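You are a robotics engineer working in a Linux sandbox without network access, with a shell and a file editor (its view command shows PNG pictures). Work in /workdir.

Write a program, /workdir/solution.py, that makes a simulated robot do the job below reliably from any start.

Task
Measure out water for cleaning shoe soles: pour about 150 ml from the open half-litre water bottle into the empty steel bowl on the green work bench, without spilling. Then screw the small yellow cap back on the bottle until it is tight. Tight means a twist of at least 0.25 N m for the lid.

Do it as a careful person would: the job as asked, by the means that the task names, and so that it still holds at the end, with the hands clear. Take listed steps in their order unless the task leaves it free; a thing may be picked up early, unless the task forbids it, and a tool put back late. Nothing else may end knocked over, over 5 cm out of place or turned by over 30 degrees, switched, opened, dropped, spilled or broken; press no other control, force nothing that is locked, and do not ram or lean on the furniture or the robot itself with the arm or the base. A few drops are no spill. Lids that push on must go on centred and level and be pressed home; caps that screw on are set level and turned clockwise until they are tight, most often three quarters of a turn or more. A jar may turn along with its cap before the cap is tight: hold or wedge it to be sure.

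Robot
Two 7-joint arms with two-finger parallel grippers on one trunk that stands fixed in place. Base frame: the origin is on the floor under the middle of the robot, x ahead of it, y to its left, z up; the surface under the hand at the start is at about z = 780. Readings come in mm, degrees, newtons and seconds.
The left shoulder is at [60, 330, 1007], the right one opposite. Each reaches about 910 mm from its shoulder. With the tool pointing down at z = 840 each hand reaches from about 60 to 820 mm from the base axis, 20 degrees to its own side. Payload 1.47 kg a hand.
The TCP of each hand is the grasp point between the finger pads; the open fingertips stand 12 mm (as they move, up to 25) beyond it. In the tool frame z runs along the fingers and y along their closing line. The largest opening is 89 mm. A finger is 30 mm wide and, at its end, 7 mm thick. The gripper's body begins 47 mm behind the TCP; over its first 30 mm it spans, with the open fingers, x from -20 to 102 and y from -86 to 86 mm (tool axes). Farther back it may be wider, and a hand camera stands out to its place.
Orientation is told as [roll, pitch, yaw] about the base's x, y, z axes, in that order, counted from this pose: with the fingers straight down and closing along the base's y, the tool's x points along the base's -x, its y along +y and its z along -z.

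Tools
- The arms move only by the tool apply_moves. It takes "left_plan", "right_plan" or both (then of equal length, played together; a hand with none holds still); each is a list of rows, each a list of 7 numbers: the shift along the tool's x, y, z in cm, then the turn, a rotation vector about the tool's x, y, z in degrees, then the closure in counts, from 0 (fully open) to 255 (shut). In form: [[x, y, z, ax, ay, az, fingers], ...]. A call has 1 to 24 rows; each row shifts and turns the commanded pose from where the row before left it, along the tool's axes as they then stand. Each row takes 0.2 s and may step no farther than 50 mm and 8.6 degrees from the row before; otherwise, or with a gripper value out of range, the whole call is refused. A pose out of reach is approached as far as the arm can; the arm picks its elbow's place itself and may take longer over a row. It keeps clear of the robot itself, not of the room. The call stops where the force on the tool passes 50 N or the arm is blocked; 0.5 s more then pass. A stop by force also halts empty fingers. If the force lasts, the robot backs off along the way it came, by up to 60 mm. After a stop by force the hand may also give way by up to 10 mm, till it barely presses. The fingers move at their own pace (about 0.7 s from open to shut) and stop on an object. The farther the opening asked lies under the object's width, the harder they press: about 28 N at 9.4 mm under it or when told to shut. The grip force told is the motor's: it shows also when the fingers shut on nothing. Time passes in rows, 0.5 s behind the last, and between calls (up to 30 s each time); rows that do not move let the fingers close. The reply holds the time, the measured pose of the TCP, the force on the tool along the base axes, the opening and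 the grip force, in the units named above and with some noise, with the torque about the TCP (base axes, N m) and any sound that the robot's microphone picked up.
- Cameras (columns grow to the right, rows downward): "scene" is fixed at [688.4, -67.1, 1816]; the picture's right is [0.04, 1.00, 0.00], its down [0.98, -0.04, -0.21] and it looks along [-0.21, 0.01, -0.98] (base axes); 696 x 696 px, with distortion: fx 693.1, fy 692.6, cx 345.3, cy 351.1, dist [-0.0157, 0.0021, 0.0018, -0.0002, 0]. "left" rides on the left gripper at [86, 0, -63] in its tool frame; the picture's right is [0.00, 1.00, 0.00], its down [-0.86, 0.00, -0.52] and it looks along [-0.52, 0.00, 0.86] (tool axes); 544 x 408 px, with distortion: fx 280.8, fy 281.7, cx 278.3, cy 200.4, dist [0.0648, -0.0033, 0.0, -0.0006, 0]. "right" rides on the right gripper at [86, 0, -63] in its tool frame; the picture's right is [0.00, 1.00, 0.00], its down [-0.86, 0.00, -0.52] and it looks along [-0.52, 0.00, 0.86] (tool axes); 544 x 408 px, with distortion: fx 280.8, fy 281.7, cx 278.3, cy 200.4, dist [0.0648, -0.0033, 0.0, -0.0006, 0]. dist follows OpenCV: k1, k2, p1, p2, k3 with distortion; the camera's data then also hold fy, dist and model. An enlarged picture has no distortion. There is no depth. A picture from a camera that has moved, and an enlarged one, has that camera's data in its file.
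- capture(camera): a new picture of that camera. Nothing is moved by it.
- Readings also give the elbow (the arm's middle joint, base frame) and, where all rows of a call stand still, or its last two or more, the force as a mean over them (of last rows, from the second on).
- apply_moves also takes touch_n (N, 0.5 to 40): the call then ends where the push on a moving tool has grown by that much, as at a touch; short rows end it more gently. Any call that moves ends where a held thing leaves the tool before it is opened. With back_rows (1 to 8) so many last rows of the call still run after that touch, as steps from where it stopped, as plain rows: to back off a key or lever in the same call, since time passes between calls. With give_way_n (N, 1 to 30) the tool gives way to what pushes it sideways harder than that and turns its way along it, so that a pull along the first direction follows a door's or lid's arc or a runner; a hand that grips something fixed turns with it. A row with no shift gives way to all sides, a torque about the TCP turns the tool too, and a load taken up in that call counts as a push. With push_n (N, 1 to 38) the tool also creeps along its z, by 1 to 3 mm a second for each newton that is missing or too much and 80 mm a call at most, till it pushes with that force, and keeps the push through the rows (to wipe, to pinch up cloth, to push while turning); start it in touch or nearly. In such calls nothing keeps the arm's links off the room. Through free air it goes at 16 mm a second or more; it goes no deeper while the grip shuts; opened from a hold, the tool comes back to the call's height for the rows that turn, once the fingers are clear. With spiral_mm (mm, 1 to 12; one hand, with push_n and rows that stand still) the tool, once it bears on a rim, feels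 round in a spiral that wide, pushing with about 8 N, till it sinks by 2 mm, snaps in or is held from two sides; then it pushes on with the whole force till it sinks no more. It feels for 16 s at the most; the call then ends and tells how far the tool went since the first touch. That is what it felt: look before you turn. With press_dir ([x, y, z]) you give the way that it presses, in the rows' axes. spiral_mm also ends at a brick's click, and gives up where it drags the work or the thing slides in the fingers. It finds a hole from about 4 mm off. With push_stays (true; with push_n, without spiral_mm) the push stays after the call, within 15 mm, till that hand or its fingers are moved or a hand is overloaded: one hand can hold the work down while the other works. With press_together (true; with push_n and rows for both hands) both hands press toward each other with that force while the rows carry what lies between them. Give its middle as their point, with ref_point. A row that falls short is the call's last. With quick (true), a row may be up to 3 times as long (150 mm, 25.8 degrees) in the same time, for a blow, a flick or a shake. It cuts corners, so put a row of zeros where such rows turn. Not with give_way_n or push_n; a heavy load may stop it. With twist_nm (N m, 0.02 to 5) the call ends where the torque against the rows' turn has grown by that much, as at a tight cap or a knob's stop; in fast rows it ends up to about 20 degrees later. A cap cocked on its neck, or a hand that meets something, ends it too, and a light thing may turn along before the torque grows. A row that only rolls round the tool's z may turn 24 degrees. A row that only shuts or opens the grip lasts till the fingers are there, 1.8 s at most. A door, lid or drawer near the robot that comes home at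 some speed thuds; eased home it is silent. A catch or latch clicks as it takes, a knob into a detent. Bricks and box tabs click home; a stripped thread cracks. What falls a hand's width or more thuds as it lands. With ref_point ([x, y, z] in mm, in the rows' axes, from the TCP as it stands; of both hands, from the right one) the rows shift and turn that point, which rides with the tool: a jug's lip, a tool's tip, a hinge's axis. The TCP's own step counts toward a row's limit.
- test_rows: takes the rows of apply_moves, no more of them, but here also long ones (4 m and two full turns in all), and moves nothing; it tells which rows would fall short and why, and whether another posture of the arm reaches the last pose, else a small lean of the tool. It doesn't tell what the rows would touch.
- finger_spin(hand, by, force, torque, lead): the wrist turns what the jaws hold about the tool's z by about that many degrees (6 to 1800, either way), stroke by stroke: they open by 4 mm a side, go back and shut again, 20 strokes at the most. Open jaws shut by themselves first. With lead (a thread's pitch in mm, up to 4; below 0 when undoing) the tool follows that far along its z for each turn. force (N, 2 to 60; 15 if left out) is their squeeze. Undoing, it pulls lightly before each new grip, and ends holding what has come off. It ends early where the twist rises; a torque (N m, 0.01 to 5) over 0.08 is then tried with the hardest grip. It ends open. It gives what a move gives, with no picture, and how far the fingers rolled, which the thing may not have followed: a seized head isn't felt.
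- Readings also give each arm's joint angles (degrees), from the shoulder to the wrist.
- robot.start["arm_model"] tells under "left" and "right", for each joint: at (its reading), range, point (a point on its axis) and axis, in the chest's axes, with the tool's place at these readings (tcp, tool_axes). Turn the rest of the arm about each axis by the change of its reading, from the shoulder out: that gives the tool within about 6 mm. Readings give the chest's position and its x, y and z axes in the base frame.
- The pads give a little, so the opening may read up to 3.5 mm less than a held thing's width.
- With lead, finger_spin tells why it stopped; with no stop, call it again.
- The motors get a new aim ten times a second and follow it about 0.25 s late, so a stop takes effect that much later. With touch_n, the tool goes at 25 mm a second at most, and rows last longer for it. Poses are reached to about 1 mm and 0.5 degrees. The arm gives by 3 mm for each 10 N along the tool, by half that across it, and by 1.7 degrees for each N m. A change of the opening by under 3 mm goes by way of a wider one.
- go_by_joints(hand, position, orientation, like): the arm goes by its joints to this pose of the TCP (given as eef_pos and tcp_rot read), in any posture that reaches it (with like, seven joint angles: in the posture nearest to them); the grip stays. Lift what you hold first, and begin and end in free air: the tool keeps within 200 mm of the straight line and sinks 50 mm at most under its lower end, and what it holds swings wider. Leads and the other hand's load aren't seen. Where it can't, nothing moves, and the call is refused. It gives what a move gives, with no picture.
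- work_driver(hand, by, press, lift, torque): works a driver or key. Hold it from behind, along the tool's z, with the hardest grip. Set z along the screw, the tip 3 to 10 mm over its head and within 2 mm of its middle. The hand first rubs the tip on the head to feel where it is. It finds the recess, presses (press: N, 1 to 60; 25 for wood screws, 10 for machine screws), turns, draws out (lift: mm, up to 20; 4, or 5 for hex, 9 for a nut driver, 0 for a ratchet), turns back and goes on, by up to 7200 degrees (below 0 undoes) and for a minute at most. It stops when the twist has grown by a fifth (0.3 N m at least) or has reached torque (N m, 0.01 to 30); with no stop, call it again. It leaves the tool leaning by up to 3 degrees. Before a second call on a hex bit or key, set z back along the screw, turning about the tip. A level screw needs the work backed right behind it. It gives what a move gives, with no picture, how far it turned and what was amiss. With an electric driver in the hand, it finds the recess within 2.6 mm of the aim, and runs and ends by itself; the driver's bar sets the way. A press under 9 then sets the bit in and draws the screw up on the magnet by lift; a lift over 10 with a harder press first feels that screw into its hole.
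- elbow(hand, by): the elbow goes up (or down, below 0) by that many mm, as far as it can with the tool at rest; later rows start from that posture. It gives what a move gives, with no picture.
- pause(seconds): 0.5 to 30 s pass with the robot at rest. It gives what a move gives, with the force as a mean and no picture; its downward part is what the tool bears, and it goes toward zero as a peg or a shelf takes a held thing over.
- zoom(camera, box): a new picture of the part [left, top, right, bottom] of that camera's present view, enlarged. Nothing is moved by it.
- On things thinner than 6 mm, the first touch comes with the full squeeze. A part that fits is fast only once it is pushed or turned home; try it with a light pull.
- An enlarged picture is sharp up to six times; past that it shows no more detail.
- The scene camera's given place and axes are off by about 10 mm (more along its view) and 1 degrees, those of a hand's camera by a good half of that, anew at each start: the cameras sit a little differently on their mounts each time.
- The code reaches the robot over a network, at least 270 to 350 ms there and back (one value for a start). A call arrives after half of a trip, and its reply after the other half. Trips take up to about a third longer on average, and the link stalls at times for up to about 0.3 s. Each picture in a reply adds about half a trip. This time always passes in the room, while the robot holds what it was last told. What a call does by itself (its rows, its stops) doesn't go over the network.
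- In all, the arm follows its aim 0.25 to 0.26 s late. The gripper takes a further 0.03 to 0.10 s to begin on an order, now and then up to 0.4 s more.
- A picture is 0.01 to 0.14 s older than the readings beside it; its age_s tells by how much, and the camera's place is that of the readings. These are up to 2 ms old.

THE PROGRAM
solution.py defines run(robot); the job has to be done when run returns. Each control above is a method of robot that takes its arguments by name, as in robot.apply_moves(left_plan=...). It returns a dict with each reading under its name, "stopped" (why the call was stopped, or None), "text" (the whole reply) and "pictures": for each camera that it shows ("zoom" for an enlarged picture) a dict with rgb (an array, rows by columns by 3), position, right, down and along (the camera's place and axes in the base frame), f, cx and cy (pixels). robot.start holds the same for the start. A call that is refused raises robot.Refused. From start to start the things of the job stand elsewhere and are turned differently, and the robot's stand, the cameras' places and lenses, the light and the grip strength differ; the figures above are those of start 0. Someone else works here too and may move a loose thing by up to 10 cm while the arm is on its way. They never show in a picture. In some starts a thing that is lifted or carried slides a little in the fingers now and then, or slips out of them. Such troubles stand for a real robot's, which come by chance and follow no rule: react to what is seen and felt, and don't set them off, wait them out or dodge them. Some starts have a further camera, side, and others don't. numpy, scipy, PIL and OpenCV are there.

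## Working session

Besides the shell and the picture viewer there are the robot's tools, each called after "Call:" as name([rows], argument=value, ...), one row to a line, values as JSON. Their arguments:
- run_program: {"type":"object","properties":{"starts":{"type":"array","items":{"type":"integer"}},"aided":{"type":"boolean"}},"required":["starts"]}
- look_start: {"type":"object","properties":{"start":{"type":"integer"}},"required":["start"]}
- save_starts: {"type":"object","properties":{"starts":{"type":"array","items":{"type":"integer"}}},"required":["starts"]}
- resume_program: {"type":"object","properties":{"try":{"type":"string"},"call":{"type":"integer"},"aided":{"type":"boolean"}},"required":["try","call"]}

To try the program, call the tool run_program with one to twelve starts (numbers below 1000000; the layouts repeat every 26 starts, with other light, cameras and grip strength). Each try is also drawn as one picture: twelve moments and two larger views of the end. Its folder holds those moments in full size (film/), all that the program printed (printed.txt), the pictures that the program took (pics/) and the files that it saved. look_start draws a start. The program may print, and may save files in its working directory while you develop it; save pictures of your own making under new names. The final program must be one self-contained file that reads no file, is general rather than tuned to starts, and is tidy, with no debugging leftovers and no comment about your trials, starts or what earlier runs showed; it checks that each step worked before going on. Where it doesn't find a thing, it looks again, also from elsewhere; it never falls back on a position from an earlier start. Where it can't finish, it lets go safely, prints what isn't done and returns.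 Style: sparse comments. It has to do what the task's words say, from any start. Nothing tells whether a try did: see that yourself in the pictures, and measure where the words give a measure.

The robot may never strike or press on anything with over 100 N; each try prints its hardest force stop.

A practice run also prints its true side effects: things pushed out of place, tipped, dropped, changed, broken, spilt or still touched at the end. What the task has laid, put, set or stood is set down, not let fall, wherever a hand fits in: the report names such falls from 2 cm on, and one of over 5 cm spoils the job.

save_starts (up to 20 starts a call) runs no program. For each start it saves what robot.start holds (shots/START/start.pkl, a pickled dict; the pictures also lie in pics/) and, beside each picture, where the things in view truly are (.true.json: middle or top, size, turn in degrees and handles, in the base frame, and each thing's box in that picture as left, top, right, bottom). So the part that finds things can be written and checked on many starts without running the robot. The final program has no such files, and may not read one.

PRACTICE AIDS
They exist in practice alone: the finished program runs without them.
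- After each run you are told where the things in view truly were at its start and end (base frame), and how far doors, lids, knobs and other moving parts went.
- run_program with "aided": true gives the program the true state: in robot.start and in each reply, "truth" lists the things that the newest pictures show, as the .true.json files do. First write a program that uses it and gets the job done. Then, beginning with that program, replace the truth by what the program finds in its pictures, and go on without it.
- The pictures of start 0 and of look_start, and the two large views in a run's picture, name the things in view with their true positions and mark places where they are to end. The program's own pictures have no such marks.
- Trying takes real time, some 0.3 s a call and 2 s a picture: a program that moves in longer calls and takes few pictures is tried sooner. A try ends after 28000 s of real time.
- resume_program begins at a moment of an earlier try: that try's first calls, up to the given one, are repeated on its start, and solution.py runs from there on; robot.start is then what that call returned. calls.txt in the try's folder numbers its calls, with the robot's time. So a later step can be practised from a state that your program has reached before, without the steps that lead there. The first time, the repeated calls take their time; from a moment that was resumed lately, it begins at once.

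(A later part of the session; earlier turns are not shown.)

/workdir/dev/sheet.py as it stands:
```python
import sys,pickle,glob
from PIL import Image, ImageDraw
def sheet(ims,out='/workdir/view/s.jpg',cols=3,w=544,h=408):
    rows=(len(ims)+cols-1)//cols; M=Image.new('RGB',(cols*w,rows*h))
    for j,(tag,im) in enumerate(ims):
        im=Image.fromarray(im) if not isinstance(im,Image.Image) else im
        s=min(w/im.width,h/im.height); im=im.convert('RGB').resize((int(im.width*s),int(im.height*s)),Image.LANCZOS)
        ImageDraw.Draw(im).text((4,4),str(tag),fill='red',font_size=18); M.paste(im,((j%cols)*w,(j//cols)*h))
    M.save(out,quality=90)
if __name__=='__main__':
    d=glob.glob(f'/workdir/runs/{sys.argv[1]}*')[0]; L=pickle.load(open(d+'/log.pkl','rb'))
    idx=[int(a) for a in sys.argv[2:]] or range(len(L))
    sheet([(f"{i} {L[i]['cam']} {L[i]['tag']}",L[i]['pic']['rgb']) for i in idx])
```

Call:
run_program(starts=[168,169,170,171,172,173,174,175,176,177,178,179])

```text
start 168: the program ran to its end; ended at 440 s after 148 calls; force stops 0; side effects: none; picture: runs/041_start168/film.png
truly, at the start (base frame, mm): water bottle middle [749.0, -129.0, 886.0], turned 44.0 degrees; steel water bowl middle [711.0, 262.0, 813.0], turned 53.0 degrees; lid middle [470.0, -130.0, 786.0], turned -90.0 degrees
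truly, at the end (base frame, mm): water bottle middle [516.0, 94.0, 886.0], turned 52.0 degrees; steel water bowl middle [711.0, 262.0, 813.0], turned 53.0 degrees; lid middle [516.0, 94.0, 990.0], turned 10.0 degrees; sole brush middle [650.0, -283.0, 797.0], turned -70.0 degrees
truly, parts that move: left small cupboard door turns from 0 (shut) to 112 (open) degrees: 0 at the start, 0 to 0 on the way, 0 at the end; right small cupboard door turns from 0 (shut) to 112 (open) degrees: 0 at the start, 0 to 0 on the way, 0 at the end
Poured 150 ml by weight.
Trying again: the right hand lost its hold.
The cap is screwed down tight.

start 169: the program ran to its end; ended at 408 s after 110 calls; force stops 0; side effects: none; picture: runs/041_start169/film.png
truly, at the start (base frame, mm): water bottle middle [631.0, -111.0, 886.0], turned -161.0 degrees; steel water bowl middle [736.0, 297.0, 813.0], turned 125.0 degrees
truly, at the end (base frame, mm): water bottle middle [622.0, -19.0, 886.0], turned -157.0 degrees; steel water bowl middle [736.0, 297.0, 813.0], turned 125.0 degrees; lid middle [622.0, -19.0, 990.0], turned 18.0 degrees; sole brush middle [791.0, -330.0, 797.0], turned -70.0 degrees
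truly, parts that move: left small cupboard door turns from 0 (shut) to 112 (open) degrees: 0 at the start, 0 to 0 on the way, 0 at the end; right bench drawer slides from 0 (shut) to 330 (open) mm: 0 at the start, 0 to 0 on the way, 0 at the end; right small cupboard door turns from 0 (shut) to 112 (open) degrees: 0 at the start, 0 to 0 on the way, 0 at the end; middle bench drawer slides from 0 (shut) to 330 (open) mm: 0 at the start, 0 to 0 on the way, 0 at the end
Poured 147 ml by weight.
The cap is screwed down tight.

start 170: the program ran to its end; ended at 480 s after 135 calls; force stops 0; side effects: none; picture: runs/041_start170/film.png
truly, at the start (base frame, mm): water bottle middle [693.0, -99.0, 886.0], turned -108.0 degrees; steel water bowl middle [706.0, 151.0, 813.0], turned 2.0 degrees
truly, at the end (base frame, mm): water bottle middle [694.0, -211.0, 886.0], turned -107.0 degrees; steel water bowl middle [706.0, 151.0, 813.0], turned 2.0 degrees; lid middle [694.0, -211.0, 990.0], turned 5.0 degrees
truly, parts that move: right bench drawer slides from 0 (shut) to 330 (open) mm: 0 at the start, 0 to 0 on the way, 0 at the end; right small cupboard door turns from 0 (shut) to 112 (open) degrees: 0 at the start, 0 to 0 on the way, 0 at the end; middle bench drawer slides from 0 (shut) to 330 (open) mm: 0 at the start, 0 to 0 on the way, 0 at the end; left small cupboard door turns from 0 (shut) to 112 (open) degrees: 0 at the start, 0 to 0 on the way, 0 at the end
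Poured 148 ml by weight.
The cap is screwed down tight.

start 171: the program ran to its end; ended at 422 s after 126 calls; force stops 0; side effects: none; picture: runs/041_start171/film.png
truly, at the start (base frame, mm): water bottle middle [694.0, -12.0, 886.0], turned 103.0 degrees; steel water bowl middle [718.0, 250.0, 813.0], turned -26.0 degrees
truly, at the end (base frame, mm): water bottle middle [669.0, -148.0, 886.0], turned 106.0 degrees; steel water bowl middle [718.0, 250.0, 813.0], turned -26.0 degrees; lid middle [669.0, -148.0, 990.0], turned 12.0 degrees
truly, parts that move: right bench drawer slides from 0 (shut) to 330 (open) mm: 0 at the start, 0 to 0 on the way, 0 at the end; right small cupboard door turns from 0 (shut) to 112 (open) degrees: 0 at the start, 0 to 0 on the way, 0 at the end; middle bench drawer slides from 0 (shut) to 330 (open) mm: 0 at the start, 0 to 0 on the way, 0 at the end; left small cupboard door turns from 0 (shut) to 112 (open) degrees: 0 at the start, 0 to 0 on the way, 0 at the end
Poured 143 ml by weight.
The cap is screwed down tight.

start 172: the program ran to its end; ended at 401 s after 129 calls; force stops 0; side effects: none; picture: runs/041_start172/film.png
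truly, at the start (base frame, mm): water bottle middle [694.0, 107.0, 886.0], turned -93.0 degrees; steel water bowl middle [834.0, 335.0, 813.0], turned 73.0 degrees
truly, at the end (base frame, mm): water bottle middle [698.0, -213.0, 886.0], turned -107.0 degrees; steel water bowl middle [834.0, 335.0, 813.0], turned 73.0 degrees; lid middle [698.0, -213.0, 990.0], turned 0.0 degrees
truly, parts that move: right bench drawer slides from 0 (shut) to 330 (open) mm: 0 at the start, 0 to 0 on the way, 0 at the end; middle bench drawer slides from 0 (shut) to 330 (open) mm: 0 at the start, 0 to 0 on the way, 0 at the end; left small cupboard door turns from 0 (shut) to 112 (open) degrees: 0 at the start, 0 to 0 on the way, 0 at the end; right small cupboard door turns from 0 (shut) to 112 (open) degrees: 0 at the start, 0 to 0 on the way, 0 at the end
Poured 147 ml by weight.
The cap is screwed down tight.

start 173: the program ran to its end; ended at 425 s after 131 calls; force stops 0; side effects: none; picture: runs/041_start173/film.png
truly, at the start (base frame, mm): water bottle middle [781.0, 141.0, 886.0], turned 79.0 degrees; steel water bowl middle [926.0, 388.0, 813.0], turned -75.0 degrees
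truly, at the end (base frame, mm): water bottle middle [670.0, -168.0, 886.0], turned 47.0 degrees; steel water bowl middle [926.0, 388.0, 813.0], turned -75.0 degrees; lid middle [670.0, -168.0, 990.0], turned -10.0 degrees
truly, parts that move: right bench drawer slides from 0 (shut) to 330 (open) mm: 0 at the start, 0 to 0 on the way, 0 at the end; middle bench drawer slides from 0 (shut) to 330 (open) mm: 0 at the start, 0 to 0 on the way, 0 at the end; right small cupboard door turns from 0 (shut) to 112 (open) degrees: 0 at the start, 0 to 0 on the way, 0 at the end; left small cupboard door turns from 0 (shut) to 112 (open) degrees: 0 at the start, 0 to 0 on the way, 0 at the end
Poured 150 ml by weight.
The cap is screwed down tight.

start 174: the program ran to its end; ended at 532 s after 176 calls; force stops 0; side effects: none; picture: runs/041_start174/film.png
truly, at the start (base frame, mm): water bottle middle [852.0, -118.0, 886.0], turned 97.0 degrees; steel water bowl middle [747.0, 332.0, 813.0], turned 88.0 degrees
truly, at the end (base frame, mm): water bottle middle [694.0, -212.0, 886.0], turned 93.0 degrees; steel water bowl middle [747.0, 332.0, 813.0], turned 88.0 degrees; lid middle [694.0, -212.0, 990.0], turned -5.0 degrees
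truly, parts that move: right bench drawer slides from 0 (shut) to 330 (open) mm: 0 at the start, 0 to 0 on the way, 0 at the end; right small cupboard door turns from 0 (shut) to 112 (open) degrees: 0 at the start, 0 to 0 on the way, 0 at the end; middle bench drawer slides from 0 (shut) to 330 (open) mm: 0 at the start, 0 to 0 on the way, 0 at the end; left small cupboard door turns from 0 (shut) to 112 (open) degrees: 0 at the start, 0 to 0 on the way, 0 at the end
Poured 156 ml by weight.
The cap is screwed down tight.

start 175: the program ran to its end; ended at 400 s after 108 calls; force stops 0; side effects: none; picture: runs/041_start175/film.png
truly, at the start (base frame, mm): water bottle middle [701.0, -175.0, 886.0], turned -3.0 degrees; steel water bowl middle [496.0, 241.0, 813.0], turned 180.0 degrees; lid middle [420.0, -280.0, 786.0], turned -90.0 degrees
truly, at the end (base frame, mm): water bottle middle [496.0, 59.0, 886.0], turned -6.0 degrees; steel water bowl middle [496.0, 241.0, 813.0], turned 180.0 degrees; lid middle [496.0, 59.0, 990.0], turned 26.0 degrees; sole brush middle [784.0, -380.0, 797.0], turned -70.0 degrees; right small cupboard door middle [824.0, -119.0, 1002.0], turned to 0.0 degrees (shut 0.0, open 112.0)
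truly, parts that move: right small cupboard door turns from 0 (shut) to 112 (open) degrees: 0 at the start, 0 to 0 on the way, 0 at the end; left small cupboard door turns from 0 (shut) to 112 (open) degrees: 0 at the start, 0 to 0 on the way, 0 at the end; right bench drawer slides from 0 (shut) to 330 (open) mm: 0 at the start, 0 to 0 on the way, 0 at the end
Poured 145 ml by weight.
The cap is screwed down tight.

start 176: the program ran to its end; ended at 789 s after 333 calls; force stops 0; side effects: none; picture: runs/041_start176/film.png
truly, at the start (base frame, mm): water bottle middle [903.0, 99.0, 886.0], turned -10.0 degrees; steel water bowl middle [738.0, 362.0, 813.0], turned -82.0 degrees
truly, at the end (base frame, mm): water bottle middle [626.0, -158.0, 886.0], turned -46.0 degrees; steel water bowl middle [738.0, 362.0, 813.0], turned -82.0 degrees; lid middle [626.0, -158.0, 990.0], turned -135.0 degrees
truly, parts that move: left small cupboard door turns from 0 (shut) to 112 (open) degrees: 0 at the start, 0 to 0 on the way, 0 at the end; right small cupboard door turns from 0 (shut) to 112 (open) degrees: 0 at the start, 0 to 0 on the way, 0 at the end; right bench drawer slides from 0 (shut) to 330 (open) mm: 0 at the start, 0 to 0 on the way, 0 at the end; middle bench drawer slides from 0 (shut) to 330 (open) mm: 0 at the start, 0 to 0 on the way, 0 at the end
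Poured 140 ml by weight.
Trying again: the right hand lost its hold.
Trying again: the right hand lost its hold.
The cap is screwed down tight.

start 177: the program ran to its end; ended at 412 s after 117 calls; force stops 0; side effects: none; picture: runs/041_start177/film.png
truly, at the start (base frame, mm): water bottle middle [626.0, -232.0, 886.0], turned 41.0 degrees; steel water bowl middle [860.0, 47.0, 813.0], turned -87.0 degrees
truly, at the end (base frame, mm): water bottle middle [632.0, -33.0, 886.0], turned 51.0 degrees; steel water bowl middle [860.0, 47.0, 813.0], turned -87.0 degrees; lid middle [632.0, -33.0, 990.0], turned 19.0 degrees; sole brush middle [769.0, -330.0, 797.0], turned -70.0 degrees
truly, parts that move: right bench drawer slides from 0 (shut) to 330 (open) mm: 0 at the start, 0 to 0 on the way, 0 at the end; right small cupboard door turns from 0 (shut) to 112 (open) degrees: 0 at the start, 0 to 0 on the way, 0 at the end; left small cupboard door turns from 0 (shut) to 112 (open) degrees: 0 at the start, 0 to 0 on the way, 0 at the end
Poured 147 ml by weight.
The cap is screwed down tight.

start 178: the program ran to its end; ended at 469 s after 155 calls; force stops 0; side effects: none; picture: runs/041_start178/film.png
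truly, at the start (base frame, mm): water bottle middle [724.0, -216.0, 886.0], turned 80.0 degrees; steel water bowl middle [683.0, 186.0, 813.0], turned 83.0 degrees
truly, at the end (base frame, mm): water bottle middle [618.0, -142.0, 886.0], turned 74.0 degrees; steel water bowl middle [683.0, 186.0, 813.0], turned 83.0 degrees; lid middle [618.0, -142.0, 990.0], turned -25.0 degrees
truly, parts that move: left small cupboard door turns from 0 (shut) to 112 (open) degrees: 0 at the start, 0 to 0 on the way, 0 at the end; right small cupboard door turns from 0 (shut) to 112 (open) degrees: 0 at the start, 0 to 0 on the way, 0 at the end; right bench drawer slides from 0 (shut) to 330 (open) mm: 0 at the start, 0 to 0 on the way, 0 at the end
Poured 149 ml by weight.
Trying again: the right hand lost its hold.
Trying again: the right hand lost its hold.
The cap is screwed down tight.

start 179: the program ran to its end; ended at 396 s after 111 calls; force stops 0; side effects: none; picture: runs/041_start179/film.png
truly, at the start (base frame, mm): water bottle middle [561.0, 10.0, 886.0], turned 27.0 degrees; steel water bowl middle [787.0, 196.0, 813.0], turned -57.0 degrees
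truly, at the end (base frame, mm): water bottle middle [618.0, -22.0, 886.0], turned 22.0 degrees; steel water bowl middle [787.0, 196.0, 813.0], turned -57.0 degrees; lid middle [618.0, -22.0, 990.0], turned 16.0 degrees
truly, parts that move: left small cupboard door turns from 0 (shut) to 112 (open) degrees: 0 at the start, 0 to 0 on the way, 0 at the end; right bench drawer slides from 0 (shut) to 330 (open) mm: 0 at the start, 0 to 0 on the way, 0 at the end; middle bench drawer slides from 0 (shut) to 330 (open) mm: 0 at the start, 0 to 0 on the way, 0 at the end; right small cupboard door turns from 0 (shut) to 112 (open) degrees: 0 at the start, 0 to 0 on the way, 0 at the end
Poured 147 ml by weight.
The cap is screwed down tight.
```

Call:
run_program(starts=[180,181])

```text
start 180: the program ran to its end; ended at 391 s after 106 calls; force stops 0; side effects: none; picture: runs/042_start180/film.png
truly, at the start (base frame, mm): water bottle middle [743.0, -131.0, 886.0], turned 36.0 degrees; steel water bowl middle [735.0, 197.0, 813.0], turned 167.0 degrees
truly, at the end (base frame, mm): water bottle middle [600.0, 21.0, 886.0], turned 36.0 degrees; steel water bowl middle [735.0, 197.0, 813.0], turned 167.0 degrees; lid middle [600.0, 21.0, 990.0], turned 17.0 degrees
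truly, parts that move: left small cupboard door turns from 0 (shut) to 112 (open) degrees: 0 at the start, 0 to 0 on the way, 0 at the end; right bench drawer slides from 0 (shut) to 330 (open) mm: 0 at the start, 0 to 0 on the way, 0 at the end; right small cupboard door turns from 0 (shut) to 112 (open) degrees: 0 at the start, 0 to 0 on the way, 0 at the end; middle bench drawer slides from 0 (shut) to 330 (open) mm: 0 at the start, 0 to 0 on the way, 0 at the end
Poured 149 ml by weight.
The cap is screwed down tight.

start 181: the program ran to its end; ended at 442 s after 136 calls; force stops 0; side effects: none; picture: runs/042_start181/film.png
truly, at the start (base frame, mm): water bottle middle [763.0, 74.0, 886.0], turned -101.0 degrees; steel water bowl middle [761.0, 386.0, 813.0], turned -89.0 degrees
truly, at the end (base frame, mm): water bottle middle [693.0, -212.0, 886.0], turned -131.0 degrees; steel water bowl middle [761.0, 386.0, 813.0], turned -89.0 degrees; lid middle [693.0, -212.0, 990.0], turned -6.0 degrees
truly, parts that move: right bench drawer slides from 0 (shut) to 330 (open) mm: 0 at the start, 0 to 0 on the way, 0 at the end; middle bench drawer slides from 0 (shut) to 330 (open) mm: 0 at the start, 0 to 0 on the way, 0 at the end; right small cupboard door turns from 0 (shut) to 112 (open) degrees: 0 at the start, 0 to 0 on the way, 0 at the end; left small cupboard door turns from 0 (shut) to 112 (open) degrees: 0 at the start, 0 to 0 on the way, 0 at the end
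Poured 148 ml by weight.
The cap is screwed down tight.
```

```bash
cd /workdir && cmp solution.py dev/solution_040.py && python3 - <<'E'
import sys,glob; sys.path.insert(0,'dev')
from sheet import sheet; from PIL import Image
ds=sorted(glob.glob('runs/04[012]_*'),key=lambda d:int(d.split('start')[1]))
print(len(ds), Image.open(ds[0]+'/film.png').size, sorted(x.split('/')[-1] for x in glob.glob(ds[0]+'/film/*')))
sheet([(d[-3:],Image.open(sorted(glob.glob(d+'/pics/*zoom*.png'))[-1])) for d in ds],out='view/caps.jpg',cols=7,w=220,h=165)
ims=[]
for d in ds:
    f=Image.open(d+'/film.png'); ims.append((d[-3:],f.crop((0,int(f.height*.53),f.width//2,f.height))))
sheet(ims,out='view/ends.jpg',cols=6,w=320,h=250)
E
```

```text
26 (1280, 1000) ['00_0s.png', '01_21s.png', '02_36s.png', '03_60s.png', '04_73s.png', '05_145s.png', '06_166s.png', '07_221s.png', '08_292s.png', '09_359s.png', '10_399s.png', '11_462s.png']
```

View /workdir/view/caps.jpg

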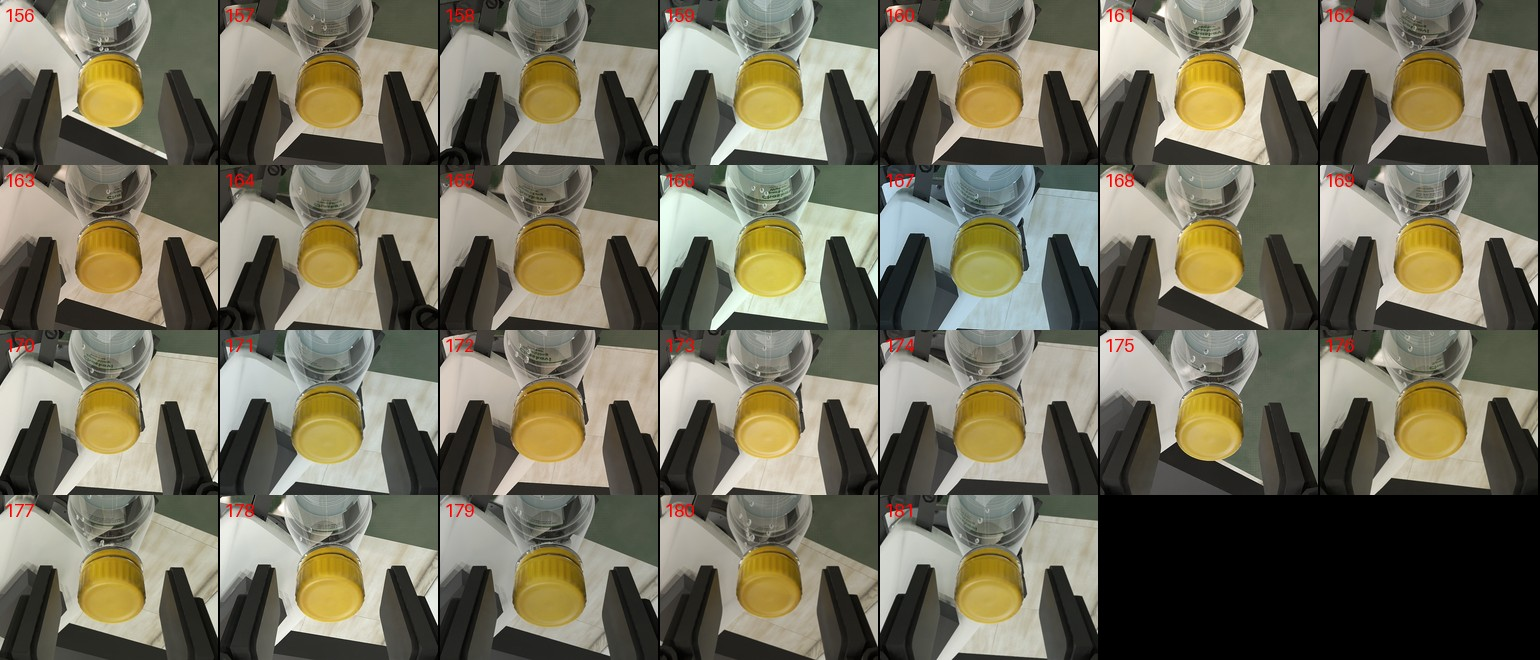

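View /workdir/view/ends.jpg

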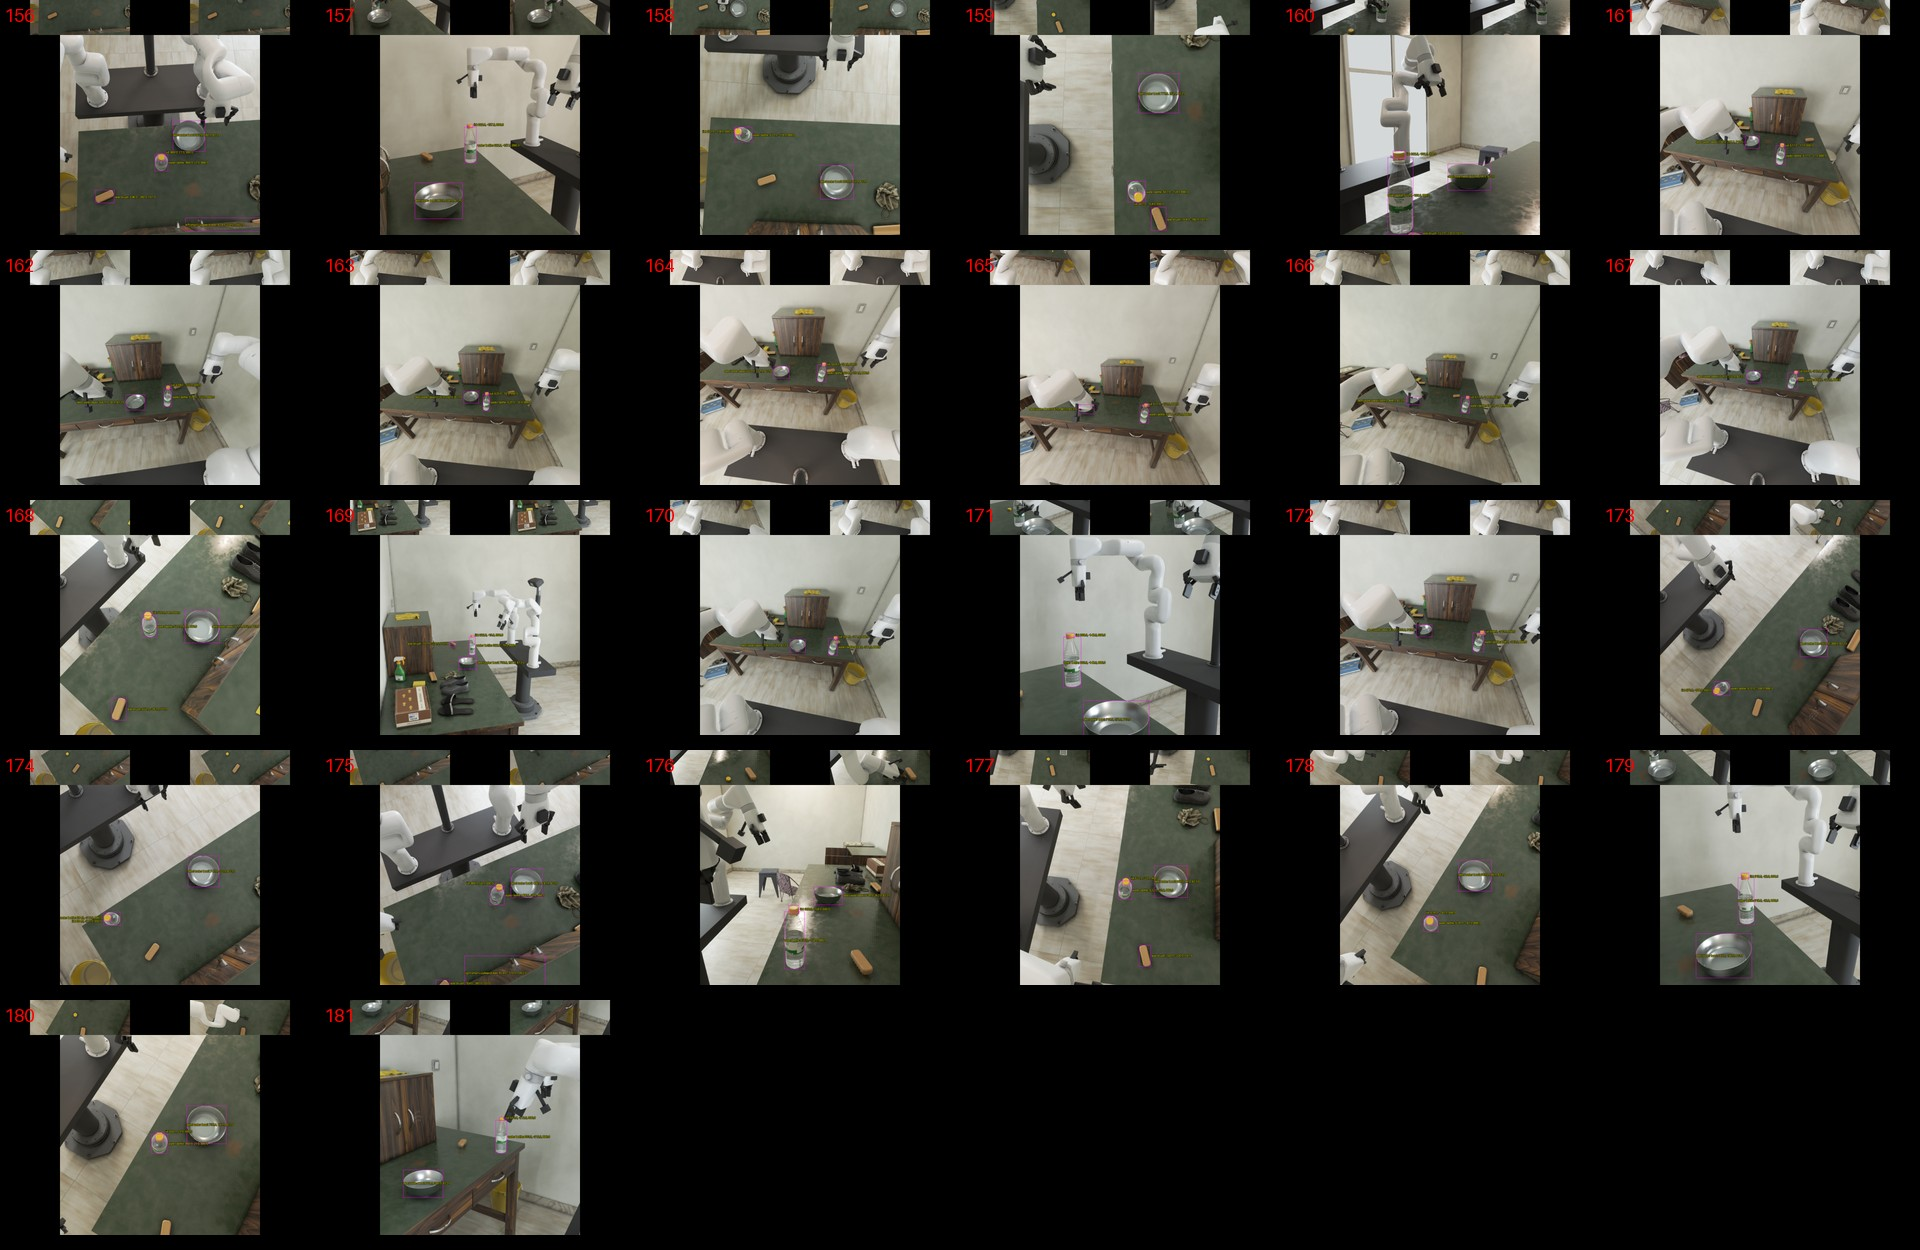

